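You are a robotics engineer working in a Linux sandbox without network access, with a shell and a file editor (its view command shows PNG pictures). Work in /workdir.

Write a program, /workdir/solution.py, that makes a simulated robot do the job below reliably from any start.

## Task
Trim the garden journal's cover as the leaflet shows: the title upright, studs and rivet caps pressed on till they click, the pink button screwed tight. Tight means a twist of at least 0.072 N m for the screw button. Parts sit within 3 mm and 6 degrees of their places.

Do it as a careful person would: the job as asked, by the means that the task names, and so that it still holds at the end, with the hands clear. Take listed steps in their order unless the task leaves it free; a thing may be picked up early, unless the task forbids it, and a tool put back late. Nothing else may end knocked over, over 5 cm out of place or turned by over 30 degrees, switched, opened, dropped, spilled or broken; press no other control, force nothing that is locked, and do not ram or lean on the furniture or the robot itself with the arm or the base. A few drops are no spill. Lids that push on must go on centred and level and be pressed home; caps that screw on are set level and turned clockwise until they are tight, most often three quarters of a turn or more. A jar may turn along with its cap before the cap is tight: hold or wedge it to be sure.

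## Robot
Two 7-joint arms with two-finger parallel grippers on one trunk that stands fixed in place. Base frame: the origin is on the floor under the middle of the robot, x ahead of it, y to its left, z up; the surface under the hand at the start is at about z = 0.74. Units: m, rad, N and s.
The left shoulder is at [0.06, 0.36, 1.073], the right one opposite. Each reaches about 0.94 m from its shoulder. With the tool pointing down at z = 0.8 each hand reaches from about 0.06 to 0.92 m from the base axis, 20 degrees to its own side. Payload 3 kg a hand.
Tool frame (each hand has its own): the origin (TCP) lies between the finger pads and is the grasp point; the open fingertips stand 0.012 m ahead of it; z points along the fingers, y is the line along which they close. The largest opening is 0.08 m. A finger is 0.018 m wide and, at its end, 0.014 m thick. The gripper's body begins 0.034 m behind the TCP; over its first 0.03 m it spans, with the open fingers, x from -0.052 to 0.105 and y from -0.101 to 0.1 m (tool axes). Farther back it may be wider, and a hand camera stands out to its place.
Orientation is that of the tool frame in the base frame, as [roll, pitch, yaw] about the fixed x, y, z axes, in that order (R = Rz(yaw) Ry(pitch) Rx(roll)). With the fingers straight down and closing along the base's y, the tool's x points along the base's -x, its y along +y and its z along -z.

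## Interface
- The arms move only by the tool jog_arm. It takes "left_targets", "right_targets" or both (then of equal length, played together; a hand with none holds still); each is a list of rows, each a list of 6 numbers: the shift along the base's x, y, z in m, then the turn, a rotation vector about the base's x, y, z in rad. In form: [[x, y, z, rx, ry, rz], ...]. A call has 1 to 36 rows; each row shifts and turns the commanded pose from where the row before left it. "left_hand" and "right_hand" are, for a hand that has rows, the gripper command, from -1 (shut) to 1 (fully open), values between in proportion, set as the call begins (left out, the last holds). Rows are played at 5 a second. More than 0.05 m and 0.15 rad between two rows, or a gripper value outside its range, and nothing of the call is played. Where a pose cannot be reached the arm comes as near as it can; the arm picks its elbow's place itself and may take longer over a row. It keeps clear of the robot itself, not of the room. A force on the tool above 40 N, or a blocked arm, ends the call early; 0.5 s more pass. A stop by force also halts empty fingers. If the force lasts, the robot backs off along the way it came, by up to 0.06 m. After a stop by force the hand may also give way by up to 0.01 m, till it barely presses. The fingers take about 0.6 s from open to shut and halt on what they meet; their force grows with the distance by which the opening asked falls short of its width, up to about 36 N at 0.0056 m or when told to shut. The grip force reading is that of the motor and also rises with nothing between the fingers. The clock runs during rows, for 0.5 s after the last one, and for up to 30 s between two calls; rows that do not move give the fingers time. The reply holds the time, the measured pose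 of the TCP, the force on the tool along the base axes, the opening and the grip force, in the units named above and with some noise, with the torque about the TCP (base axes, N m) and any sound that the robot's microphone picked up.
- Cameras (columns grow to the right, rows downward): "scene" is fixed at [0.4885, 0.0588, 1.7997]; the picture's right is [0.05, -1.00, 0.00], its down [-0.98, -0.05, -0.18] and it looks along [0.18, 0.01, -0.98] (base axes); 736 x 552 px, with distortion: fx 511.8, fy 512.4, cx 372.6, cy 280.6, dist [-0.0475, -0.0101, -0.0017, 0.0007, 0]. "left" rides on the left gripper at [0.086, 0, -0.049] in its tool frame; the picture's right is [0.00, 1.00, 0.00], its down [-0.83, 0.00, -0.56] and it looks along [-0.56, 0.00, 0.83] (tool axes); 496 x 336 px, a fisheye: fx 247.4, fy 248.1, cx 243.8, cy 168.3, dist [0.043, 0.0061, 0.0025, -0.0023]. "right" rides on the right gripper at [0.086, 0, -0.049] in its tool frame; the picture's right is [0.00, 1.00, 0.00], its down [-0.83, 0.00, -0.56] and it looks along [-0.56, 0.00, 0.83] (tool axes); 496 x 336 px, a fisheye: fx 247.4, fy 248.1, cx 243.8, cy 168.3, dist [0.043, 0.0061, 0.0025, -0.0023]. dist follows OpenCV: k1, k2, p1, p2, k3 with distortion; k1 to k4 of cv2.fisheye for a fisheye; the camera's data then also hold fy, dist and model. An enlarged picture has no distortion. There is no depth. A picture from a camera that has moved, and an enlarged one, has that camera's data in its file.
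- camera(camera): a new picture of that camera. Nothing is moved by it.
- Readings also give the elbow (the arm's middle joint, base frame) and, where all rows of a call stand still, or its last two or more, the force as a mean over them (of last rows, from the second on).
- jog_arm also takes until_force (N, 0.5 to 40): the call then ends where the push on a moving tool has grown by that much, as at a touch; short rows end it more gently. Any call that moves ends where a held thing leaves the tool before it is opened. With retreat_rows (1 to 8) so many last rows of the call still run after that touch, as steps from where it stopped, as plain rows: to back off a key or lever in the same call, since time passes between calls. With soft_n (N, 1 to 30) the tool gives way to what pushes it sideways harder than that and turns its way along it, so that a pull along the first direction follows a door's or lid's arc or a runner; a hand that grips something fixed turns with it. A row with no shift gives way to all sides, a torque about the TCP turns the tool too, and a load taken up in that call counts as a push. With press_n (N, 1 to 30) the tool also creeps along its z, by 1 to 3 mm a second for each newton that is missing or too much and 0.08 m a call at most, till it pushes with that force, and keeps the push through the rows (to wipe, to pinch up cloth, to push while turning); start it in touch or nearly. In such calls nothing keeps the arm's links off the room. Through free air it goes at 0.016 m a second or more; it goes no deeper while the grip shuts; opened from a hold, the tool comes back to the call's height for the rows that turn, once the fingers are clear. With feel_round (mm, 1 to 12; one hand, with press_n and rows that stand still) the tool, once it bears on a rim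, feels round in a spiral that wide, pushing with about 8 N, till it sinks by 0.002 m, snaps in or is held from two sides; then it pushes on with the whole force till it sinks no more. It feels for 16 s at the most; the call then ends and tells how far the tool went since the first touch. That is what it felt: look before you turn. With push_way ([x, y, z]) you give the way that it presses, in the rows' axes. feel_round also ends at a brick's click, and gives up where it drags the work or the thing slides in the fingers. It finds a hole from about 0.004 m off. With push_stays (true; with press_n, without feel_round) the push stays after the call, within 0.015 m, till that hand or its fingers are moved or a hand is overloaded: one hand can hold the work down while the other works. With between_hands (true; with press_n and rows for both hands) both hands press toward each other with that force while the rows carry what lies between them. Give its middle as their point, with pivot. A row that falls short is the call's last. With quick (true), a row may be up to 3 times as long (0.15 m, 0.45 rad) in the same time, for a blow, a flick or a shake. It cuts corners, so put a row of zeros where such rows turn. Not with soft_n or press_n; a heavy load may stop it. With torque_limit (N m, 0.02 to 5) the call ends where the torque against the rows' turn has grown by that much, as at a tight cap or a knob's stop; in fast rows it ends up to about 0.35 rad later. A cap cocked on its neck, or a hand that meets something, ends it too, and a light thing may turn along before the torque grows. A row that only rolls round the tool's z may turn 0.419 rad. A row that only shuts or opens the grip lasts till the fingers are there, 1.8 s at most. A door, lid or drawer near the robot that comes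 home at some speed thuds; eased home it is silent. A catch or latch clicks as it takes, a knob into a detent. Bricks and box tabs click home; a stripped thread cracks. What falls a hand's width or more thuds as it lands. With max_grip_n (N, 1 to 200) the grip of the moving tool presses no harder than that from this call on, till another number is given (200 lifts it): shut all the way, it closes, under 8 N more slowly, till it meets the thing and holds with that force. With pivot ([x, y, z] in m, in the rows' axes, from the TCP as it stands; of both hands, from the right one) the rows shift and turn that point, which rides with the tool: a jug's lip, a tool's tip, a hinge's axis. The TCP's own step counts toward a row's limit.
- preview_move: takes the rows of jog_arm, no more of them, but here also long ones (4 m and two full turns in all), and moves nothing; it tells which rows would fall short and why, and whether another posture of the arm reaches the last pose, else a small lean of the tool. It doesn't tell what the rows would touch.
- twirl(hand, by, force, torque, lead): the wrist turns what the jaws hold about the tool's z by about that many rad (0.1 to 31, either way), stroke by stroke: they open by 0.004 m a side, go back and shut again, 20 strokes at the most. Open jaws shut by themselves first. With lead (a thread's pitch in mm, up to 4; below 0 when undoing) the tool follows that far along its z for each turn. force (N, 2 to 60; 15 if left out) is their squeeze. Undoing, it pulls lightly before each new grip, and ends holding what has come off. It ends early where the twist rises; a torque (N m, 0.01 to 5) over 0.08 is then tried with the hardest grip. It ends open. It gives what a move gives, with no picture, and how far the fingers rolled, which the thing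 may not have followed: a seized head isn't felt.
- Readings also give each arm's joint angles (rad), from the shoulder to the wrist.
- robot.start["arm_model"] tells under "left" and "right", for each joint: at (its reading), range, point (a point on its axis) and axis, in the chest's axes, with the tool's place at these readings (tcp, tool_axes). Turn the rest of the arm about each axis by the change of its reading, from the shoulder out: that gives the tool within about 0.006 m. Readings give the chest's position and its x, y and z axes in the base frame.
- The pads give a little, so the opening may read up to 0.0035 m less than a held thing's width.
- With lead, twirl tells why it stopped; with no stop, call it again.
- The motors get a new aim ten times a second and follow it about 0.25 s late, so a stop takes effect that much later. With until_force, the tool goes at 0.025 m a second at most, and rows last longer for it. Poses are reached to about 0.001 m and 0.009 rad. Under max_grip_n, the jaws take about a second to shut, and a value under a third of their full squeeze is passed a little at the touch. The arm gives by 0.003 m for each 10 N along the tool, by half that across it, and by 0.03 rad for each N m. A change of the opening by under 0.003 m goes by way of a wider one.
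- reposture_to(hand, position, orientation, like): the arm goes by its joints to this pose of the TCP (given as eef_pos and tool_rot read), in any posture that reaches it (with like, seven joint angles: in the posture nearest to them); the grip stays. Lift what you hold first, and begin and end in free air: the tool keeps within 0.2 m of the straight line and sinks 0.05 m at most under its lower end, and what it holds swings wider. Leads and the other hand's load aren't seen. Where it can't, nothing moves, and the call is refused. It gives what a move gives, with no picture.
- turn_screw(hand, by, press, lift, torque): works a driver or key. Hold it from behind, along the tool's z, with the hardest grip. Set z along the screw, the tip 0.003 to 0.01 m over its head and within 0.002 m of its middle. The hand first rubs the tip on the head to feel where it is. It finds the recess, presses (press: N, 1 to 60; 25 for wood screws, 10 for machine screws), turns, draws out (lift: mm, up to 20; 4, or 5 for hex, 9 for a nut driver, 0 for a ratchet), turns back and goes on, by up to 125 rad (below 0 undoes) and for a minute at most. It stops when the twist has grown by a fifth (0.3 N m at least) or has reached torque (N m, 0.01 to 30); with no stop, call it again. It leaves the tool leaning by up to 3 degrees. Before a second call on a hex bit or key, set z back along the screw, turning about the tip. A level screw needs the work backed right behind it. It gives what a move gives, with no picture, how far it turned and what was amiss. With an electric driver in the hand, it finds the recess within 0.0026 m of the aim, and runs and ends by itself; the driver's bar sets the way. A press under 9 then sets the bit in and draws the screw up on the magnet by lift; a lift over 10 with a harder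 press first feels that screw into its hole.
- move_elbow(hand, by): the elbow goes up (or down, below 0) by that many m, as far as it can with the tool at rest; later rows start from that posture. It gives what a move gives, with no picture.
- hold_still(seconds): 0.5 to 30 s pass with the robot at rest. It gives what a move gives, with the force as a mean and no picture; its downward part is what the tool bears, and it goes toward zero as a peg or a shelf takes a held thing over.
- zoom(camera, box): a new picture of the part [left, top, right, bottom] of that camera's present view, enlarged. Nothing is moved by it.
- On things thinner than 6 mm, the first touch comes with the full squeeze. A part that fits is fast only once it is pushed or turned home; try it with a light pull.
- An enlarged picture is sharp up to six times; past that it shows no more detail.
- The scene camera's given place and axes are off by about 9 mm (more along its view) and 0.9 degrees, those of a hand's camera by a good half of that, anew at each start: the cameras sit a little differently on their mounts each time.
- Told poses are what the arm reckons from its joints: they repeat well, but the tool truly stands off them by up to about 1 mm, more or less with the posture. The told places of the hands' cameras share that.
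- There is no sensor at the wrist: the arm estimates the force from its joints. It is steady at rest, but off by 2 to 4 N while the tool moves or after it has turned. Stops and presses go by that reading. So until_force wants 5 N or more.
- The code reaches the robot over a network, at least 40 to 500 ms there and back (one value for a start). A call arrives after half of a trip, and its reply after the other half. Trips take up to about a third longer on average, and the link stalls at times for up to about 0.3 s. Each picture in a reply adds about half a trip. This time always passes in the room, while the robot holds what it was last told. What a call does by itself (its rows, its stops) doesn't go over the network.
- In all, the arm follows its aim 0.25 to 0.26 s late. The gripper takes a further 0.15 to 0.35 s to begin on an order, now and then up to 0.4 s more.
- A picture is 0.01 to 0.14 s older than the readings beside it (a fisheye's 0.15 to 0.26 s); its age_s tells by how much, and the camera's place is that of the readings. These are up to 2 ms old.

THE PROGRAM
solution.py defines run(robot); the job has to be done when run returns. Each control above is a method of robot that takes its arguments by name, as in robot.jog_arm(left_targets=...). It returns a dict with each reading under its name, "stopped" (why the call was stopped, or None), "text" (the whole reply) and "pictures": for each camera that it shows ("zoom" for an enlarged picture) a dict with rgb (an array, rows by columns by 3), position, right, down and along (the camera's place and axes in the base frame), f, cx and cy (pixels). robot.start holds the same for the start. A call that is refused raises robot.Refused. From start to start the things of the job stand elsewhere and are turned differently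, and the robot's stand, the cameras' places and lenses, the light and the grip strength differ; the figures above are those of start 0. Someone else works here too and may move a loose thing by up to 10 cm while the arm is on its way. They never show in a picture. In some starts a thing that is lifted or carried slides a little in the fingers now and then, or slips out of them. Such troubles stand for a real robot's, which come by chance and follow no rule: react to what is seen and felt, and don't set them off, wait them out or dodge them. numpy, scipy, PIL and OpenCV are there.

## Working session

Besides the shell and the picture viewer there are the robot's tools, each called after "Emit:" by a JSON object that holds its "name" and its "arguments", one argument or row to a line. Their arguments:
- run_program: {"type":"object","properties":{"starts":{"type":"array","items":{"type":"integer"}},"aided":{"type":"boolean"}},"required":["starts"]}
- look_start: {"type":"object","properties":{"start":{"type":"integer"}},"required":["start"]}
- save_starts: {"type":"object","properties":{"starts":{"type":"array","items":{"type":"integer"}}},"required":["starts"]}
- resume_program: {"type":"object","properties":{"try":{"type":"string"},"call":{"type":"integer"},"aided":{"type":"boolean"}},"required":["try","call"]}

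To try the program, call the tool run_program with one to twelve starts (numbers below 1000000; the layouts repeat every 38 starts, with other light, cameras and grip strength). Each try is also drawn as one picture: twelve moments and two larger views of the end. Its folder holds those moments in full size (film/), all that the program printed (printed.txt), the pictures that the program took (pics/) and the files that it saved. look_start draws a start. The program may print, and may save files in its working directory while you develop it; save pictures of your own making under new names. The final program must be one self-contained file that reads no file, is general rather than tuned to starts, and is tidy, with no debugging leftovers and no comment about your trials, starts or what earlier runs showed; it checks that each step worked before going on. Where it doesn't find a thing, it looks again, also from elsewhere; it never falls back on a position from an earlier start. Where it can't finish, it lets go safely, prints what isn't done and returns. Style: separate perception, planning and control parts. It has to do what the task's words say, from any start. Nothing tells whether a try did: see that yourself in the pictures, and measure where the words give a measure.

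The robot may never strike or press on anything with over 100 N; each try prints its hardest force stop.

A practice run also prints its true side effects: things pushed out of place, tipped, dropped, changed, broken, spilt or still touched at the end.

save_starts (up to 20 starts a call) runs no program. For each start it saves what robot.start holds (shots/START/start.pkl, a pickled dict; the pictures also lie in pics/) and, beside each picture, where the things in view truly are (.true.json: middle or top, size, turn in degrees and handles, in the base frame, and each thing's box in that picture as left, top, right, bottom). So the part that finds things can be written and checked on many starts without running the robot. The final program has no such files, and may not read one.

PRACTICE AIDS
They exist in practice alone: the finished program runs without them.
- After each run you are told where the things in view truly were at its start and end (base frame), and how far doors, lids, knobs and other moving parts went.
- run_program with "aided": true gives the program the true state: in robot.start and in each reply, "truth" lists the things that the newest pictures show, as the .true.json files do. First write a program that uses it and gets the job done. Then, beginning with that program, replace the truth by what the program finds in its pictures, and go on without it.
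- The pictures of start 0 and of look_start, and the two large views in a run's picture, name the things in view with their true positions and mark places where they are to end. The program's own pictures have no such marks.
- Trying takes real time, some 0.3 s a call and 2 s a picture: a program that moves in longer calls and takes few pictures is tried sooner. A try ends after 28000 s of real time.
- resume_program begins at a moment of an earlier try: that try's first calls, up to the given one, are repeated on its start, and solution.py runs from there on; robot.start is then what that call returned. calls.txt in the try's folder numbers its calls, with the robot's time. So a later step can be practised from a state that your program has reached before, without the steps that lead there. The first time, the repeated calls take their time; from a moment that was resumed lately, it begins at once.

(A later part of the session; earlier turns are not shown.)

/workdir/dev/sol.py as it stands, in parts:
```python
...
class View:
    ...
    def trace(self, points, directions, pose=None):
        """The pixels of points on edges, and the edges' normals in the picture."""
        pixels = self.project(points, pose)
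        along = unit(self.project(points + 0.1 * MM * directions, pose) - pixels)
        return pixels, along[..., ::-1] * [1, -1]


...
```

```bash
cd /workdir; cat > dev/t.sh <<'E'
#!/bin/bash
# dev/t.sh RUN a b : compact trace
grep -vE "> use|feel_to|journal P|> examine|changed by as much" /workdir/runs/$1/trace.txt | awk -v a=$2 -v b=$3 '$1>=a && $1<=b' | sed 's/  */ /g; s/ERR.*//' | cut -c1-115
E
chmod +x dev/t.sh; dev/t.sh 030_start0 64 190 | grep -vE "search|draw_out"; echo; dev/t.sh 030_start46 44 150 | grep -vE "search|draw_out|SETB"
```

```text
 64 182 LANDED (array([820., 306., 758.]), -91.0, 40)
 71 196 measure -> <card P[819.5 306. 758.2] y-91.3 t40.2 s0.90> 
 76 210 measure -> <card P[820. 306. 757.7] y-91.2 t40.0 s0.97> 
 82 233 draw_along [left] -> None @[867. 317.2 761.8] F[-1.8, -0.2, 6.9] 
 91 252 measure -> <card P[836.4 305.5 757.8] y-91.6 t37.5 s0.95> 
 96 262 measure -> <card P[836.7 305. 757.5] y-91.5 t37.3 s0.87> 
100 282 draw_along [left] -> None @[863.6 308.5 764.3] F[-2.9, 1.0, 6.3] 
110 303 measure -> <card P[876.8 304.6 749.9] y-92.1 t0.3 s0.81> 
115 315 measure -> <card P[876.9 304.7 749.2] y-91.9 t0.5 s0.90> 
120 335 draw_along [left] -> None @[871.2 291. 764.7] F[-2.2, 3.6, 7.0] 
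129 354 measure -> <card P[884.6 287.5 749.7] y-93.2 t0.4 s0.92> 
134 366 measure -> <card P[884.8 287.8 749.1] y-93.0 t0.6 s0.94> 
138 383 draw_along [left] -> None @[872.3 282.2 765. ] F[1.8, 1.8, 6.3] 
147 401 measure -> <card P[885.1 277.7 750.2] y-93.8 t0.1 s0.84> 
152 411 measure -> <card P[885.8 278.2 748.8] y-93.4 t0.8 s0.97> 
152 411 SETBACK no hand can get at the title card
160 428 measure -> <card P[885.3 278.3 749.5] y-94.0 t0.6 s0.89> 
164 444 draw_along [left] -> None @[869.6 274.1 764.6] F[1.4, 3.8, 7.1] 
173 462 measure -> <card P[885.5 269.2 747.2] y-93.9 t1.8 s0.77> 
178 473 measure -> <card P[884.3 270. 748.8] y-93.8 t0.9 s0.94> 
178 473 SETBACK no hand can get at the title card
186 488 measure -> <card P[884. 269.9 749.2] y-94.1 t0.6 s0.94> 

 47 132 > line_up [title card (label, spine side and label, open side) <grip c1.2 P[739.4 -4.4 795.6] y90.0 t179.9 
 47 132 INJECT title card [] [739.8 -4.9 839.2]
 51 141 LANDED (array([746., 103., 765.]), -90.0, 35)
 60 166 measure -> <card P[882.7 54.7 733.2] y90.5 t132.8 s0.61> 
 65 180 measure -> <card P[885.2 55.7 730.7] y-89.5 t133.8 s0.76> 
 73 193 measure -> None 
 75 202 measure -> <card P[879.6 56.8 735.2] y90.6 t134.6 s0.62> 
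 83 226 measure -> <card P[886.2 48.4 728.4] y-89.3 t133.9 s0.81> 
 91 240 measure -> None 
 93 250 measure -> <card P[878.6 51.2 736.9] y90.5 t134.9 s0.67> 
101 273 measure -> <card P[878.5 48.7 737. ] y-89.3 t134.9 s0.84> 
109 289 measure -> <card P[874. 50.7 741.1] y90.7 t134.5 s0.84> 
117 306 measure -> <card P[881.4 49.8 736.1] y25.8 t133.1 s0.55> 
117 306 > pick [<grip c31.2 P[857.4 37.8 770.6] y1.3 t150.4 o42>]
136 360 measure -> <card P[746.1 102.2 764.3] y-90.2 t34.6 s0.99> 
141 373 measure -> <card P[746.5 101.9 764. ] y-90.4 t34.6 s0.96> 
141 373 > pick [<grip c1.2 P[746.5 105.8 769.6] y89.6 t145.4 o42>]
148 390 > line_up [title card (label, spine side and label, open side) <grip c1.1 P[739.3 -4.2 795.7] y90.3 t179.6 
```

```bash
cd /workdir; wc -l src/*; cat build.sh; ls dev
```

```text
   308 src/10_model.py
   219 src/20_view.py
   156 src/22_journal.py
   411 src/24_scene.py
   437 src/30_plan.py
   120 src/40_control.py
   523 src/50_job.py
  2174 total
#!/bin/bash
# usage: build.sh [extra dev files]
cd /workdir; cat src/*.py > dev/sol.py; cat src/*.py "$@" > solution.py
base.py
cal.pkl
cal0.pkl
cl.py
drop.py
drops.py
e1.py
e10.py
e11.py
e12.py
e13.py
e2.py
e3.py
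e4.py
e5.py
e6.py
e7.py
e8.py
e9.py
ed.py
flip.py
geo.py
inks.npy
ld.py
many.py
mont.py
p1.py
p2.py
p3.py
p4.py
p5.py
p6.py
p7.py
p8.py
p9.py
replay.py
rp.py
s1.py
s10.py
s2.py
s3.py
s4.py
s5.py
s6.py
s7.py
s8.py
s9.py
sm.py
sol.py
spot.pkl
t.sh
t1.py
t10.py
t11.py
t2.py
t3.py
t4.py
t5.py
t6.py
t7.py
t8.py
t9.py
trace.py
u1.py
u10.py
u2.py
u3.py
u4.py
u5.py
u6.py
u7.py
u8.py
u9.py
v1.py
v2.py
v3.py
v4.py
```

```bash
cd /workdir; cat src/10_model.py src/20_view.py
```

```text
"""Trim the garden journal's cover as its leaflet shows.

The order is the leaflet's: title card, label frame, key charm, three rivet caps, lace rosette,
copper bezel, screw button, four corner studs. Everything is measured with the two hand cameras,
which are first calibrated on the robot's own fingers and on the journal's posts.

Sections: shapes, perception, planning, control, the job.
"""
from dataclasses import dataclass, field, replace
from functools import cached_property, lru_cache, partial
from itertools import islice, product

import cv2
import numpy as np
from scipy import ndimage
from scipy.optimize import least_squares
from scipy.spatial.transform import Rotation

# ======================================================================================
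# Shapes: frames, and the dimensions of the parts, the journal and the gripper
# ======================================================================================

MM = 1e-3
DEG = np.pi / 180
UP = np.array([0.0, 0.0, 1.0])


def turn(vector):
    """The rotation matrix of a rotation vector."""
    return Rotation.from_rotvec(vector).as_matrix()


def turn_between(first, second):
    """The rotation vector, in the outer frame, that takes one orientation to another."""
    return Rotation.from_matrix(second @ first.T).as_rotvec()


def wrap(angle, period=2 * np.pi):
    return (angle + period / 2) % period - period / 2


def unit(vectors):
    return vectors / np.maximum(np.linalg.norm(vectors, axis=-1, keepdims=True), 1e-12)


def flat_distance(a, b):
    return float(np.hypot(a[0] - b[0], a[1] - b[1]))


@dataclass(frozen=True, eq=False)
class Pose:
    """A frame: its origin and its axes (columns) in an outer frame."""
    at: np.ndarray
    axes: np.ndarray

    @staticmethod
    def level(at, yaw=0.0):
        return Pose(np.array(at, float), turn(yaw * UP) if yaw else np.eye(3))

    def __matmul__(self, inner):
        return Pose(self.outward(inner.at), self.axes @ inner.axes)

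    def inverse(self):
        return Pose(-self.at @ self.axes, self.axes.T)

    def outward(self, points):
        return np.asarray(points) @ self.axes.T + self.at

    def inward(self, points):
        return (np.asarray(points) - self.at) @ self.axes

    def moved(self, shift, rotation=None):
        """Shifted, and turned about its own origin, both along the outer axes."""
        return Pose(self.at + shift, self.axes if rotation is None else turn(rotation) @ self.axes)

    @property
    def yaw(self):
        return float(np.arctan2(self.axes[1, 0], self.axes[0, 0]))

    @property
    def tilt(self):
        return float(np.arccos(np.clip(self.axes[2, 2], -1, 1)))


def circle(radius, x=0.0, y=0.0, corners=36):
    angles = np.linspace(0, 2 * np.pi, corners, endpoint=False)
    return np.c_[x + radius * np.cos(angles), y + radius * np.sin(angles)]


def rectangle(length, width):
    return np.array([[1, -1], [1, 1], [-1, 1], [-1, -1]]) * [length / 2, width / 2]


def lifted(points, z):
    return np.c_[points, np.broadcast_to(z, len(points))]


def walk_round(corners, count, lengths=None):
    """Evenly spaced points on a closed polygon, and the direction of the side at each."""
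    sides = np.roll(corners, -1, axis=0) - corners
    if lengths is None:
        lengths = np.linalg.norm(sides, axis=1)
    ends = np.cumsum(lengths)
    along = (np.arange(count) + 0.5) / count * ends[-1]
    side = np.searchsorted(ends, along)
    share = 1 - (ends[side] - along) / lengths[side]
    return corners[side] + share[:, None] * sides[side], unit(sides[side])


def box_corners(xs, ys, zs):
    return np.array([(x, y, z) for x in xs for y in ys for z in zs], float)


class Knob:
    """A convex solid of revolution, given as (radius, height) pairs in mm from the foot up."""

    def __init__(self, profile):
        self.corners = np.concatenate([lifted(circle(r, corners=48), z) for r, z in profile]) * MM
        self.radius, self.height = np.max(profile, axis=0) * MM
        self.loops = [circle(self.radius)]
        self.face_height = self.height / 2
        self.flank = max(z for r, z in profile if r * MM == self.radius) * MM
        self.inside = lifted(circle(0.6 * self.radius), self.face_height)

    def edges(self, eye):
        """Points and directions of the silhouette, seen from `eye` in the shape's frame."""
        rays = self.corners - eye
        ahead = unit(rays.mean(axis=0))
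        across = unit(np.cross(ahead, np.eye(3)[np.abs(ahead).argmin()]))
        seen = rays @ np.c_[across, np.cross(ahead, across)] / (rays @ ahead)[:, None]
        hull = cv2.convexHull((1000 * seen).astype(np.float32), returnPoints=False).ravel()
        lengths = np.linalg.norm(np.roll(seen[hull], -1, axis=0) - seen[hull], axis=1)
        return walk_round(self.corners[hull], 90, lengths)


class Plate:
    """A flat part, given in mm by its outline, its cut-outs (all anticlockwise) and its thickness."""

    def __init__(self, outline, cutouts, thickness):
        self.loops = [np.array(outline) * MM] + [loop[::-1] * MM for loop in cutouts]
        counts = [np.clip(cv2.arcLength(loop.astype(np.float32), True) / (1.8 * MM), 8, 150) for loop in self.loops]
        samples = [walk_round(loop, int(count)) for loop, count in zip(self.loops, counts)]
        self.rim = np.concatenate([points for points, _ in samples])
        self.directions = lifted(np.concatenate([ways for _, ways in samples]), 0)
        self.outer = np.arange(len(self.rim)) < len(samples[0][0])
        self.height = self.face_height = self.flank = thickness * MM
        self.radius = float(np.linalg.norm(self.rim, axis=1).max())
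        self.corners = np.concatenate([lifted(self.loops[0], z) for z in (0, self.height)])
        self.inside = lifted(self.rim, self.height / 2) + 1.5 * MM * np.cross(UP, self.directions)

    def edges(self, eye):
        """The edges of the face that is turned to `eye`, and those of the other face that show."""
        near, far = (self.height, 0.0) if eye[2] > self.height / 2 else (0.0, self.height)
        outwards = self.directions[:, [1, 0]] * [1, -1]
        shows = self.outer & (np.sum(outwards * (eye[:2] - self.rim), axis=1) > 0.15 * np.linalg.norm(eye))
        return (np.concatenate([lifted(self.rim, near), lifted(self.rim[shows], far)]),
                np.concatenate([self.directions, self.directions[shows]]))


def key_outline():
    bow = [(10.4 * np.cos(a), 10.4 * np.sin(a)) for a in np.linspace(14 * DEG, 346 * DEG, 32)]
    side = [(46, 2.3), (46, 9), (50, 9), (50, 2.3), (53, 2.3), (53, 9), (57, 9), (57, 2.3), (61.8, 2.3)]
    return bow + [(x, -y) for x, y in side] + side[::-1]


def rosette_outline():
    angles = np.linspace(0, 2 * np.pi, 96, endpoint=False)
    return circle(23.5 + 3.5 * np.abs(np.cos(6 * angles)), corners=96)


@dataclass(frozen=True, eq=False)
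class Kind:
    """A kind of thing. Its frame lies in its underside, where it is gripped, with x along its length."""
    name: str
    shape: object
    width: float              # between the fingers
    colour: tuple             # as View.colour gives it
    symmetry: float = 0.0     # the turn that leaves it the same; 0 for any turn
    pegs: tuple = ()          # those that carry it on its holder: their place along x and radius, in mm

    @property
    def is_knob(self):
        return isinstance(self.shape, Knob)

    @property
    def middle(self):
        return UP * self.shape.height / 2

    @property
    def centre(self):
        """Halfway between its ends."""
        return (self.shape.corners.min(axis=0) + self.shape.corners.max(axis=0)) / 2

    @property
    def waist(self):
        """The middle of the upright flank, where the fingers grip."""
        return UP * self.shape.flank / 2


HOLE = 2.6
LABEL_HOLES = [circle(HOLE, x) for x in (-35, 35)]
LABEL_PEGS = ((-35, 5), (35, 5))
LACE_HOLES = [circle(1.75, *at) for at in circle(21.2, corners=12)]
WOOD = (-0.05, 0.36, 0.66)
PAPER = (0.4, 0.18, 0.27)
CARD = Kind("title card", Plate(rectangle(84.2, 28.1), LABEL_HOLES, 2.8),
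            28 * MM, (0.45, 0.21, 0.39), 360 * DEG, LABEL_PEGS)
FRAME = Kind("label frame", Plate(rectangle(88, 31.8), LABEL_HOLES + [rectangle(54, 19.8)], 3.7),
             32 * MM, (-0.25, 0.41, 1.08), 180 * DEG, LABEL_PEGS)
KEY = Kind("key charm", Plate(key_outline(), [circle(HOLE)], 5),
           21 * MM, (0.25, 0.19, 0.31), 360 * DEG, ((0, 5), (52, 7)))
ROSETTE = Kind("lace rosette", Plate(rosette_outline(), [circle(HOLE)] + LACE_HOLES, 4),
               54 * MM, (0.4, 0.25, 0.5), 30 * DEG, ((0, 9),))
BEZEL = Kind("copper bezel", Plate(circle(16.6), [circle(HOLE)], 5.9), 34 * MM, (-0.4, 0.7, 0.95), pegs=((0, 8),))
CAP = Kind("rivet cap", Knob([(6, 0), (6, 7.8), (5.2, 9.3), (3.3, 10.5), (0, 11)]), 12 * MM, (-1.35, 0.23, 0.31))
STUD = Kind("corner stud", Knob([(10.1, 0), (10.1, 8), (8.8, 10.1), (5.6, 11.4), (0, 12)]),
            20.5 * MM, (-0.3, 0.38, 1.06))
BUTTON = Kind("screw button", Knob([(10.9, 0), (11.9, 1), (11.9, 10.4), (10.4, 13), (6.5, 15.1), (0, 16)]),
              24 * MM, (0.2, 0.58, 0.33))
BOARD = Kind("peg board", Plate(rectangle(205, 160), [], 8), 160 * MM, WOOD, 180 * DEG)
REST = Kind("charm rest", Plate(rectangle(90, 36), [], 8), 36 * MM, WOOD, 180 * DEG)
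HOLDERS = (BOARD, REST)
PLATES = (CARD, FRAME, KEY, ROSETTE, BEZEL)
SNAP_ONS = (CAP, STUD)
KNOBS = (*SNAP_ONS, BUTTON)
PEG_SHOULDER = 17 * MM                           # the holders carry their plates this high

# The journal's frame lies at the foot of the screw post, x toward its head and y toward its spine.
POSTS = {  # x, y, radius and height in mm
    "screw": (0, 0, 2, 17.5),
    "label, spine side": (59.3, 35, 2, 12.5),
    "label, open side": (59.3, -35, 2, 12.5),
    "key": (-53, 24, 2, 10),
    "upper key guide": (-48.3, -6, 1.5, 7),
    "lower key guide": (-57.7, -6, 1.5, 7),
    "head, spine side": (94.4, 54, 2, 4),
    "head, open side": (94.4, -54, 2, 4),
    "foot, spine side": (-74, 54, 2, 4),
    "foot, open side": (-74, -54, 2, 4),
}
COVER_HEIGHT = 42 * MM                           # above the table
COVER_MIDDLE = np.array([10.2, 4, 0]) * MM
COVER_SIZE = np.array([208, 152]) * MM
TABLE_GUESS = 0.74

FINGERTIP = 12 * MM                              # ahead of the TCP
FULL_OPENING = 80 * MM


def post_foot(name):
    return np.array([*POSTS[name][:2], 0]) * MM


def post_shape(name):
    radius, height = POSTS[name][2:]
    return Knob([(radius, 0), (radius, height - 1.5), (0.6 * radius, height)])


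POST_SHAPES = {name: post_shape(name) for name in POSTS}


@dataclass(frozen=True, eq=False)
class Place:
    """Where a part belongs on the cover."""
    kind: Kind
    posts: tuple
    seat: float = 0.0         # the height of the part's underside above the cover

    @property
    def name(self):
        return f"{self.kind.name} ({' and '.join(self.posts)})"

    @property
    def pose(self):
        """In the journal's frame: the title reads upright and the key points away from the spine."""
        return Pose.level(np.mean([post_foot(name) for name in self.posts], axis=0) + self.seat * UP, -90 * DEG)

    @property
    def rise(self):
        """How far the post stands above the seat."""
        return POST_SHAPES[self.posts[0]].height - self.seat

    @property
    def play(self):
        """How far above its seat the part may lie before it is made fast."""
        return 6 * MM if self.kind.is_knob else 2 * MM


LABEL_POSTS = ("label, spine side", "label, open side")
CORNER_POSTS = ("head, spine side", "head, open side", "foot, spine side", "foot, open side")
STAGES = (  # in the leaflet's order; within a stage the order is free
    [Place(CARD, LABEL_POSTS)],
    [Place(FRAME, LABEL_POSTS, 3 * MM)],
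    [Place(KEY, ("key",))],
    [Place(CAP, (name,), 7 * MM) for name in LABEL_POSTS] + [Place(CAP, ("key",), 5 * MM)],
    [Place(ROSETTE, ("screw",))],
    [Place(BEZEL, ("screw",), 4 * MM)],
    [Place(BUTTON, ("screw",), 10 * MM)],
    [Place(STUD, (name,)) for name in CORNER_POSTS],
)


def finger_pieces(opening):
    """Convex pieces of both fingers, as corners in the tool frame."""
    pad = box_corners((-9, 9), (-1, 14.5), (-5.3, 12))
    shank = np.r_[box_corners((-9, 9), (8, 16), (-5,)), box_corners((-10.5, 10.5), (18, 26), (-22,))]
    root = box_corners((-10.5, 10.5), (10, 26), (-22, -36))
    return [(piece * MM + [0, opening / 2, 0]) * [1, side, 1] for piece in (pad, shank, root) for side in (1, -1)]


# ======================================================================================
# Perception
# ======================================================================================

def sample(image, pixels):
    """The image's values at sub-pixel places; 0 outside it."""
    places = np.nan_to_num(pixels).reshape(-1, 2).astype(np.float32)
    padded = np.concatenate([places, np.zeros((-len(places) % 512 or 512, 2), np.float32)])
    values = cv2.remap(image, padded.reshape(-1, 512, 2), None, cv2.INTER_LINEAR)
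    return values.reshape(len(padded), -1)[:len(places)].reshape(pixels.shape[:-1] + image.shape[2:])


def blur(image, sigma):
    return cv2.GaussianBlur(image, (0, 0), sigma)


def largest_patch(mask):
    labels, count = ndimage.label(mask)
    return labels == 1 + np.bincount(labels.ravel())[1:].argmax() if count else mask


def tones_of(rgb):
    """Logarithmic lightness, red against green, and yellow against blue."""
    red, green, blue = np.moveaxis(np.log(rgb.astype(np.float32) + 8), -1, 0)
    return np.stack([(red + green + blue) / 3, red - green, (red + green) / 2 - blue], axis=-1)


class Camera:
    """A hand's camera: its lens, its place on the tool and how the table looks to it."""

    def __init__(self, picture, tool):
        self.lens = picture
        axes = Rotation.from_matrix(np.c_[picture["right"], picture["down"], picture["along"]]).as_matrix()
        self.given_mount = self.mount = tool.inverse() @ Pose(np.array(picture["position"]), axes)
        self.table_tones = np.zeros(3, np.float32)

    def box_round(self, point, half):
        """The square of the fisheye picture round a point of the tool frame, for an enlargement."""
        ray = self.mount.inward(point)
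        angle = np.arctan2(np.hypot(*ray[:2]), ray[2])
        bent = angle * (1 + sum(k * angle ** (2 * i + 2) for i, k in enumerate(self.lens["dist"])))
        middle = unit(ray[:2]) * bent * [self.lens["f"], self.lens["fy"]] + [self.lens["cx"], self.lens["cy"]]
        size = np.array(self.lens["rgb"].shape[1::-1])
        half = min(int(half * self.lens["f"]), size.min() // 2)
        middle = np.clip(middle, half, size - half).astype(int)
        return [int(v) for v in (*(middle - half), *(middle + half))]


class View:
    """An enlarged picture of a hand's camera, with the tool's pose and opening at that time."""

    def __init__(self, picture, camera, tool, opening, screens=()):
        self.rgb = picture["rgb"]
        self.focal = picture["f"]
        self.centre = np.array([picture["cx"], picture["cy"]])
        self.camera, self.tool, self.opening, self.screens = camera, tool, opening, screens
        self._clear, self._slopes = {}, {}

    @property
    def pose(self):
        return self.tool @ self.camera.mount

    def project(self, points, pose=None):
        local = (pose or self.pose).inward(points)
        return local[..., :2] / np.maximum(local[..., 2:], 5 * MM) * self.focal + self.centre

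    def on_plane(self, pixels, z):
        """Where the rays of these pixels meet the level plane at height z."""
        pose = self.pose
        rays = lifted((np.atleast_2d(pixels) - self.centre) / self.focal, 1) @ pose.axes.T
        return pose.at + rays * (z - pose.at[2]) / np.minimum(rays[:, 2:], -1e-3)

    def scale_at(self, point):
        """Pixels per metre at a point."""
        return self.focal / max(self.pose.inward(point)[2], 0.02)

    @cached_property
    def tones(self):
        return tones_of(self.rgb)

    @property
    def colour(self):
        """The tones relative to the table's, which takes out the camera's colour cast."""
        return blur(self.tones, 0.8) - self.camera.table_tones

    @property
    def clear(self):
        """1 where the picture shows the room, 0 where the hand or a screen (a solid in the tool frame) is in the way."""
        if self.camera.mount not in self._clear:
            hidden = np.zeros(self.rgb.shape[:2], np.uint8)
            body = box_corners((-28, 28), (-102, 102), (-33, -60)) * MM
            for piece in [*finger_pieces(self.opening), body, *self.screens]:
                corners = self.project(piece, self.camera.mount)
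                cv2.fillConvexPoly(hidden, cv2.convexHull(np.round(corners).astype(np.int32)), 1)
            hidden[[0, -1]] = hidden[:, [0, -1]] = 1
            margin = 2 * int(1.5 + self.focal / 250) + 1
            self._clear = {self.camera.mount: 1 - cv2.dilate(hidden, np.ones((margin, margin))).astype(np.float32)}
        return self._clear[self.camera.mount]

    def shows(self, points):
        return sample(self.clear, self.project(points)) > 0.99

    def slopes(self, sigma):
        """How the tones change to the right and downward, scaled to the height of a step."""
        sigma = round(sigma, 1)
        if sigma not in self._slopes:
            smooth = blur(self.tones * np.float32([0.7, 1.6, 1.2]), sigma) * np.float32(2.5 * np.hypot(sigma, 1.0))
            self._slopes = {sigma: [cv2.Sobel(smooth, cv2.CV_32F, dx, 1 - dx, scale=1 / 8) for dx in (1, 0)]}
        return self._slopes[sigma]

    def trace(self, points, directions, pose=None):
        """The pixels of points on edges, and the edges' normals in the picture."""
        pixels = self.project(points, pose)
        along = unit(self.project(points + 0.1 * MM * directions, pose) - pixels)
        return pixels, along[..., ::-1] * [1, -1]


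def edge_strength(slopes, pixels, normals):
    """The step in tone across an edge, less any step along it."""
    right, down = (sample(slope, pixels) for slope in slopes)
    nx, ny = normals[..., :1].astype(np.float32), normals[..., 1:].astype(np.float32)
    across = np.linalg.norm(right * nx + down * ny, axis=-1)
    return np.maximum(across - np.linalg.norm(down * nx - right * ny, axis=-1), 0)


def nearest_edges(slopes, pixels, normals, reach):
    """For each pixel, how far along its normal the likeliest edge lies, and that edge's strength."""
    offsets = np.linspace(-reach, reach, 2 * int(min(2 * reach, 20)) + 1)
    strength = edge_strength(slopes, pixels[:, None] + offsets[:, None] * normals[:, None], normals[:, None])
    before, here, after = strength[:, :-2], strength[:, 1:-1], strength[:, 2:]
    peaks = np.where((here > before) & (here >= after), here, 0)
    best = np.argmax(np.sqrt(peaks) * np.exp(-(offsets[1:-1] / reach) ** 2), axis=1)
    before, here, after, peak = (v[np.arange(len(best)), best] for v in (before, here, after, peaks))
    fraction = np.clip(0.5 * (after - before) / np.maximum(2 * here - before - after, 1e-6), -0.5, 0.5)
    return offsets[best + 1] + fraction * (offsets[1] - offsets[0]), peak


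# ---------------------------------------------------------------- fitting a shape's edges

FAINT_EDGE = 0.05


@dataclass
class Fit:
    pose: Pose
    support: float      # the share of the edges in view that lie on an edge of the picture
    seconded: float     # the same in the second best view, if there are several
    in_view: float      # the share of the edges that are in view


def world_edges(view, shape, pose):
    points, directions = shape.edges(pose.inward(view.pose.at))
    return pose.outward(points), directions @ pose.axes.T


def edge_scores(view, shape, poses, shifts, blur_by):
    """How well each pose, moved by each shift, lays the shape's edges on those of the picture."""
    slopes = view.slopes(max(0.8, blur_by * view.scale_at(poses[0].at + shifts.mean(axis=0))))
    scores = []
    for pose in poses:
        points, directions = world_edges(view, shape, pose.moved(shifts.mean(axis=0)))
        some = slice(None, None, max(1, len(points) // 60))
        _, normals = view.trace(points[some], directions[some])
        pixels = view.project(points[some] + (shifts - shifts.mean(axis=0))[:, None])
        strength, clear = edge_strength(slopes, pixels, normals), sample(view.clear, pixels)
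        scores.append(np.sum(clear * strength / (strength + 0.15), axis=1)
                      / np.maximum(clear.sum(axis=1), 0.25 * clear.shape[1]))
    return np.array(scores)


def grid(reach, step, first=(1, 0, 0), second=(0, 1, 0)):
    """Shifts on a square grid in the plane of two directions."""
    ticks = np.arange(-round(reach / step), round(reach / step) + 1) * step
    return np.array([a * np.array(first) + b * np.array(second) for a in ticks for b in ticks])


def best_start(view, shape, poses, shifts, blur_by):
    scores = edge_scores(view, shape, poses, shifts, blur_by)
    which, shift = np.unravel_index(scores.argmax(), scores.shape)
    return poses[which].moved(shifts[shift])


def fit_edges(views, shape, start, freedom, reach=1.5 * MM, expected=None, axes=np.eye(3)):
    """Refine a shape's pose on the edges of one or more views.

    `freedom` holds the standard deviations of three shifts and three turns along `axes`,
    from the `expected` pose (the start, unless it is given).
    """
    pose, expected = start, expected or start
    stiffness = 1 / np.maximum(freedom, 1e-6) ** 2
    nudges = np.kron(np.diag([0.1 * MM, 0.002]), axes.T)
    for window, rounds in ((reach, 3), (max(reach / 2.5, 0.5 * MM), 3), (0.4 * MM, 2)):
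        scales = [view.scale_at(pose.at) for view in views]
        slopes = [view.slopes(max(0.8, 0.25 * window * scale)) for view, scale in zip(views, scales)]
        for _ in range(rounds):
            drift = np.r_[(pose.at - expected.at) @ axes, turn_between(expected.axes, pose.axes) @ axes]
            normal, pull = np.diag(stiffness), -stiffness * drift
            counts = []
            for view, scale, slope in zip(views, scales, slopes):
                points, directions = world_edges(view, shape, pose)
                pixels, normals = view.trace(points, directions)
                span = max(2.0, window * scale)
                gaps, strength = nearest_edges(slope, pixels, normals, span)
                clear = sample(view.clear, pixels) > 0.99
                found = clear & (sample(view.clear, pixels + gaps[:, None] * normals) > 0.5) & (strength > FAINT_EDGE)
                weights = found * strength / (strength + 0.15) / ((0.35 * span) ** 2 + gaps ** 2) / 4
                local = pose.inward(points)
                rates = np.stack([np.sum((view.project(pose.moved(n[:3], n[3:]).outward(local)) - pixels) * normals,
                                         axis=1) / np.linalg.norm(n) for n in nudges], axis=1)
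                normal = normal + rates.T @ (weights[:, None] * rates)
                pull = pull + rates.T @ (weights * gaps)
                counts.append([np.sum(found & (np.abs(gaps) < max(1.0, 0.25 * MM * scale))), clear.sum(), len(clear)])
            step = np.linalg.solve(normal, pull)
            pose = pose.moved(axes @ step[:3], axes @ step[3:])
    on_edge, shown, total = np.transpose(counts)
    return Fit(pose, on_edge.sum() / max(shown.sum(), 8), min(sorted(on_edge / np.maximum(shown, 8))[-2:]),
               shown.sum() / total.sum())
```

```bash
cd /workdir; cat src/22_journal.py; cat src/40_control.py
```

```text
# ---------------------------------------------------------------- the journal and the calibration

def finger_seams(opening):
    """Points and directions (tool frame) on the sharp borders of the dark finger pads."""
    lines = [((9, 9.41, -4.5), (9, 9.41, 7)), ((8, 8.37, -5.2), (-8, 8.37, -5.2)),
             ((-9, 1, -5.14), (-9, 7, -5.29)), ((8, 1, 10.43), (8, 8, 10.6))]
    points = np.concatenate([np.linspace(a, b, 10) for a, b in lines]) * MM + [0, opening / 2, 0]
    directions = np.repeat([unit(np.subtract(b, a)) for a, b in lines], 10, axis=0)
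    return np.r_[points, points * [1, -1, 1]], np.r_[directions, directions * [1, -1, 1]]


def mount_on_fingers(view):
    """Find the fingers in a view. Returns a function: how far (px) a camera mount puts them off."""
    points, directions = finger_seams(view.opening)
    given = view.camera.given_mount
    _, normals = view.trace(points, directions, given)
    shifts = np.concatenate([grid(15 * MM, 1 * MM, given.axes[:, 0], given.axes[:, 1]) + depth * unit(given.at)
                             for depth in np.arange(-18, 19, 2) * MM])
    strength = edge_strength(view.slopes(3.0), view.project(points[::2] + shifts[:, None], given), normals[::2])
    mount = given.moved(-shifts[np.mean(strength / (strength + 0.3), axis=1).argmax()])
    for sigma, reach in ((2.0, 8), (1.0, 4), (1.0, 3)):
        pixels, normals = view.trace(points, directions, mount)
        gaps, strength = nearest_edges(view.slopes(sigma), pixels, normals, reach)

        def misfit(trial, seen=pixels + gaps[:, None] * normals, normals=normals, found=strength > FAINT_EDGE):
            return np.sum((view.project(points, trial) - seen) * normals, axis=1)[found]

        step = least_squares(lambda x: np.r_[misfit(mount.moved(x[:3], x[3:])), x[3:] / (0.5 * DEG)],
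                             np.zeros(6), loss="soft_l1", x_scale=MM).x
        mount = mount.moved(step[:3], step[3:])
    return misfit if np.sum(np.abs(misfit(mount)) < 1.5) > 0.6 * len(points) else None


def green_mask(view):
    colour = view.colour
    return (colour[..., 2] > 0.3) & (colour[..., 1] < 0.05) & (view.clear > 0)


def brass_marks(view, journal):
    """The middles and areas of the small brass-coloured patches on the cover."""
    scale = view.scale_at(journal.at)
    brass = blur(0.75 * view.tones[..., 1] + 0.5 * view.tones[..., 2], max(0.6, 0.15 * MM * scale))
    green = green_mask(view)
    if green.sum() < 500:
        return np.zeros((0, 2)), np.zeros(0)
    brass -= np.median(brass[green])
    patches = ndimage.binary_fill_holes(brass > 0.22) & ~ndimage.binary_opening(green & (brass < 0.15), iterations=3)
    inner = ndimage.binary_erosion(patches)
    weights = np.where(inner, 1, np.clip((brass - 0.1) / 0.3, 1e-6, 1))
    labels = ndimage.grey_dilation(ndimage.label(patches)[0], size=3)
    numbers = np.unique(labels[labels > 0])
    middles = np.array(ndimage.center_of_mass(weights, labels, numbers)).reshape(-1, 2)[:, ::-1]
    return middles, np.array(ndimage.sum(weights, labels, numbers))


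def post_image(view, journal, name):
    """The middle and the area of a bare post's silhouette."""
    corners = view.project(journal.outward(POST_SHAPES[name].corners + post_foot(name)))
    moments = cv2.moments(cv2.convexHull(corners.astype(np.float32)))
    area = max(moments["m00"], 1e-6)
    return np.array([moments["m10"], moments["m01"]]) / area, area


def post_middle(name):
    return post_foot(name) + UP * POST_SHAPES[name].height / 2


def match_posts(view, journal, names, reach):
    """The pixels at which the named bare posts' middles are seen, if within `reach` of their places."""
    marks, areas = brass_marks(view, journal)
    scale = view.scale_at(journal.at)
    offers = {}
    for name in names:
        middle, area = post_image(view, journal, name)
        alike = (areas > 0.6 * area) & (areas < 1.9 * area) & (np.linalg.norm(marks - middle, axis=1) < reach * scale)
        if alike.any() and view.shows(journal.outward(POST_SHAPES[name].corners[::6] + post_foot(name))).all():
            offers[name] = marks[alike] - middle
    best = {}
    for common in [offset for offsets in offers.values() for offset in offsets]:
        nearest = {name: offsets[np.linalg.norm(offsets - common, axis=1).argmin()] for name, offsets in offers.items()}
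        agreeing = {name: offset for name, offset in nearest.items()
                    if np.linalg.norm(offset - common) < 0.3 * reach * scale}
        if len(agreeing) > len(best):
            best = agreeing
    return {name: view.project(journal.outward(post_middle(name))) + offset for name, offset in best.items()}


def post_misfit(view, journal, seen, camera_pose=None):
    places = journal.outward(np.reshape([post_middle(name) for name in seen], (-1, 3)))
    return (view.project(places, camera_pose) - np.reshape(list(seen.values()), (-1, 2))).ravel()


def find_journal(views, table):
    """The journal's rough pose, from the view that shows most of its green cover and red spine."""
    best, least_error = None, 30 * MM
    for view in views:
        cover = largest_patch(ndimage.binary_opening(green_mask(view), iterations=2))
        if not cover.any():
            continue
        places = view.on_plane(np.argwhere(cover)[:, ::-1], table + COVER_HEIGHT)
        middle, size, angle = cv2.minAreaRect(places[:, :2].astype(np.float32))
        error = abs(max(size) - COVER_SIZE[0]) + abs(min(size) - (COVER_SIZE[1] - 10 * MM))
        if error < least_error:
            yaw = (angle + (0 if size[0] > size[1] else 90)) * DEG
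            both = [Pose.level([*middle, table + COVER_HEIGHT], yaw + half) for half in (0, np.pi)]
            spine = box_corners(range(-80, 81, 20), (74, 76, 78), (0,)) * MM
            redness = [np.median(sample(view.colour, view.project(pose.outward(spine)))[:, 1]) for pose in both]
            best, least_error = both[int(np.argmax(redness))] @ Pose.level([-COVER_MIDDLE[0], MM, 0]), error
    return best


def refine_journal(view, journal, names, reach, freedom):
    """Move the journal's pose onto the posts in one view; `freedom` is for x, y, z and yaw."""
    seen = match_posts(view, journal, names, reach)
    noise = max(0.3, 0.08 * MM * view.scale_at(journal.at))

    def residuals(x):
        return np.r_[post_misfit(view, journal.moved(x[:3], x[3] * UP), seen) / noise, x / freedom]

    x = least_squares(residuals, np.zeros(4), loss="soft_l1", f_scale=2, x_scale=MM).x
    return journal.moved(x[:3], x[3] * UP), list(seen)


def calibrate(finger_view, journal_views, journal):
    """Set the camera's true mount and return the journal's pose as this arm reckons it, or None."""
    camera = finger_view.camera
    finger_misfit = mount_on_fingers(finger_view)
    if finger_misfit is None:
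        return None
    given = camera.given_mount
    camera.mount = given.moved(least_squares(lambda x: finger_misfit(given.moved(x)), np.zeros(3), x_scale=MM).x)
    middle = Pose.level([COVER_MIDDLE[0], -MM, 0])
    guesses = [journal, journal @ middle @ Pose.level(np.zeros(3), np.pi) @ middle.inverse()]
    loose = np.array([10 * MM, 10 * MM, 5 * MM, 3 * DEG])
    journal, _ = max((refine_journal(view, guess, POSTS, 15 * MM, loose) for guess in guesses for view in journal_views),
                     key=lambda result: len(result[1]))
    seen = [match_posts(view, journal, POSTS, 7 * MM) for view in journal_views]
    if sum(len(posts) >= 6 for posts in seen) < 2:
        return None

    def post_residuals(x):
        mount, placed = given.moved(x[:3], x[3:6]), journal.moved(x[6:9], x[9] * UP)
        return np.concatenate([post_misfit(view, placed, posts, view.tool.moved(slack) @ mount)
                               for view, posts, slack in zip(journal_views, seen, x[10:].reshape(-1, 3))])

    def residuals(x):
        return np.r_[finger_misfit(given.moved(x[:3], x[3:6])) / 1.5, post_residuals(x) / 0.25,
                     x[3:6] / DEG, x[10:] / (0.3 * MM)]

    x = least_squares(residuals, np.zeros(10 + 3 * len(seen)), loss="soft_l1", x_scale=MM).x
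    if np.median(np.abs(post_residuals(x))) > 0.5:
        return None
    camera.mount = given.moved(x[:3], x[3:6])
    return journal.moved(x[6:9], x[9] * UP)


# ======================================================================================
# Control
# ======================================================================================

STILL = [0.0] * 6
TOUCH = 7.0                                      # N: the push that ends a guarded move


class Setback(Exception):
    """A step did not go as planned."""


class Arm:
    """One arm with its gripper and camera."""

    def __init__(self, robot, side):
        self.robot, self.side = robot, side
        self.clicks = 0
        self.take(robot.start)
        self.camera = Camera(robot.start["pictures"][side], self.tool)
        chest = Pose(np.array(robot.start["chest position"]), np.transpose(robot.start["chest axes"]))
        self.reach = Reach(chest.outward(robot.start["arm_model"][side]["point"][0]))

    def take(self, reply):
        """Keep the readings of a reply, and count the parts heard to click on, less those that pop off."""
        if f"{self.side}_eef_pos" in reply:
            self.tool = Pose(np.array(reply[f"{self.side}_eef_pos"]),
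                             Rotation.from_euler("xyz", reply[f"{self.side}_tool_rot"]).as_matrix())
            self.opening = reply[f"{self.side}_opening"]
            self.joints = reply[f"{self.side}_joint angles"]
        heard = " ".join(line for line in (reply.get("text") or "").splitlines() if line.startswith("heard"))
        self.clicks += heard.count("snap") + heard.count("click") - heard.count("pop")
        return reply

    def jog(self, rows, opening=None, **options):
        """Play rows. Returns why the motion ended early, or None."""
        if opening is not None:
            options[f"{self.side}_hand"] = float(np.clip(2 * opening / FULL_OPENING - 1, -1, 1))
        for first in range(0, len(rows), 36):
            options[f"{self.side}_targets"] = [[float(value) for value in row] for row in rows[first:first + 36]]
            stopped = self.take(self.robot.jog_arm(**options))["stopped"]
            if stopped:
                return stopped
        return None

    def follow(self, poses, stride=45 * MM, **options):
        """Go through the poses in straight lines and come to rest. The arm's aim moves in whole mm."""
        rows, last = [], self.tool
        for pose in poses:
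            shift, rotation = np.round(pose.at - last.at, 3), turn_between(last.axes, pose.axes)
            count = int(max(np.linalg.norm(shift) / stride, np.linalg.norm(rotation) / 0.145)) + 1
            rows += [np.r_[shift, rotation] / count] * count
            last = last.moved(shift, rotation)
        return self.jog(rows + [STILL] * 2, **options)

    def move(self, *poses, **options):
        """Go through free air."""
        stopped = self.follow(poses, **options)
        if stopped:
            raise Setback(stopped)

    def settle(self, goal):
        """Go to a nearby pose as exactly as the arm can."""
        for _ in range(3):
            if (np.abs(goal.at - self.tool.at).max() < 0.6 * MM
                    and np.linalg.norm(turn_between(self.tool.axes, goal.axes)) < 0.6 * DEG):
                return
            self.move(goal, stride=15 * MM)
        if np.linalg.norm(goal.at - self.tool.at) > 2 * MM:
            raise Setback("the arm does not reach the pose")

    @property
    def twisted(self):
        """Whether the elbow has wandered to the side, which takes the shoulder toward the end of its range."""
        return abs(self.joints[2]) > 0.7

    def untwist(self):
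        """Bring the elbow back above the forearm. The tool ends where it is now, but needs free air all round."""
        straight = np.multiply(self.joints, [0, 1, 0, 1, 0, 1, 0])
        self.take(self.robot.reposture_to(hand=self.side, position=self.tool.at.tolist(), like=straight.tolist(),
                                          orientation=Rotation.from_matrix(self.tool.axes).as_euler("xyz").tolist()))

    def feel_to(self, height, stride=3 * MM):
        """Go straight up or down to a height, or till the tool twice meets something. Returns the way left."""
        for _ in range(2):
            way = height - self.tool.at[2]
            gently = [way + short for short in np.arange(5, 0, -1) * MM if way + short < 0]
            if not self.follow([self.tool.moved(step * UP) for step in (*gently, way)], stride, until_force=TOUCH):
                break
        return abs(self.tool.at[2] - height)

    def press(self, force, **options):
        """Push straight down."""
        return self.jog([STILL] * 8, press_n=force, push_way=[0, 0, -1], **options)

    def draw_along(self, slide):
        """Slide slowly while bearing lightly on what lies under the fingertips."""
        count = int(np.linalg.norm(slide) / (1.5 * MM)) + 1
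        self.jog([STILL] * 4 + [[*slide / count, 0, 0, 0]] * count, press_n=TOUCH, soft_n=2 * TOUCH, push_way=[0, 0, -1])

    def open(self, opening):
        if self.jog([STILL] * 4, opening):
            self.jog([STILL] * 4, opening)       # a stop by force has halted the fingers

    def twirl(self, angle, torque):
        """Turn what stands between the fingers as a screw. Returns whether it reached the torque."""
        reply = self.take(self.robot.twirl(hand=self.side, by=angle, torque=torque, lead=float(np.copysign(0.7, angle))))
        return "rose to the torque" in (reply["stopped"] or "")

    def holds(self, kind):
        return abs(self.opening - (kind.width - MM)) < 3 * MM

    def look(self, point=None, radius=np.inf, screens=()):
        """A view of what lies within a radius of a point, or the widest view that there is."""
        target = self.camera.mount.outward(UP) if point is None else self.tool.inward(point)
        box = self.camera.box_round(target, max(0.17, np.arctan2(radius, np.linalg.norm(target - self.camera.mount.at))))
        reply = self.take(self.robot.zoom(camera=self.side, box=box))
        return View(reply["pictures"]["zoom"], self.camera, self.tool, self.opening, screens)
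```

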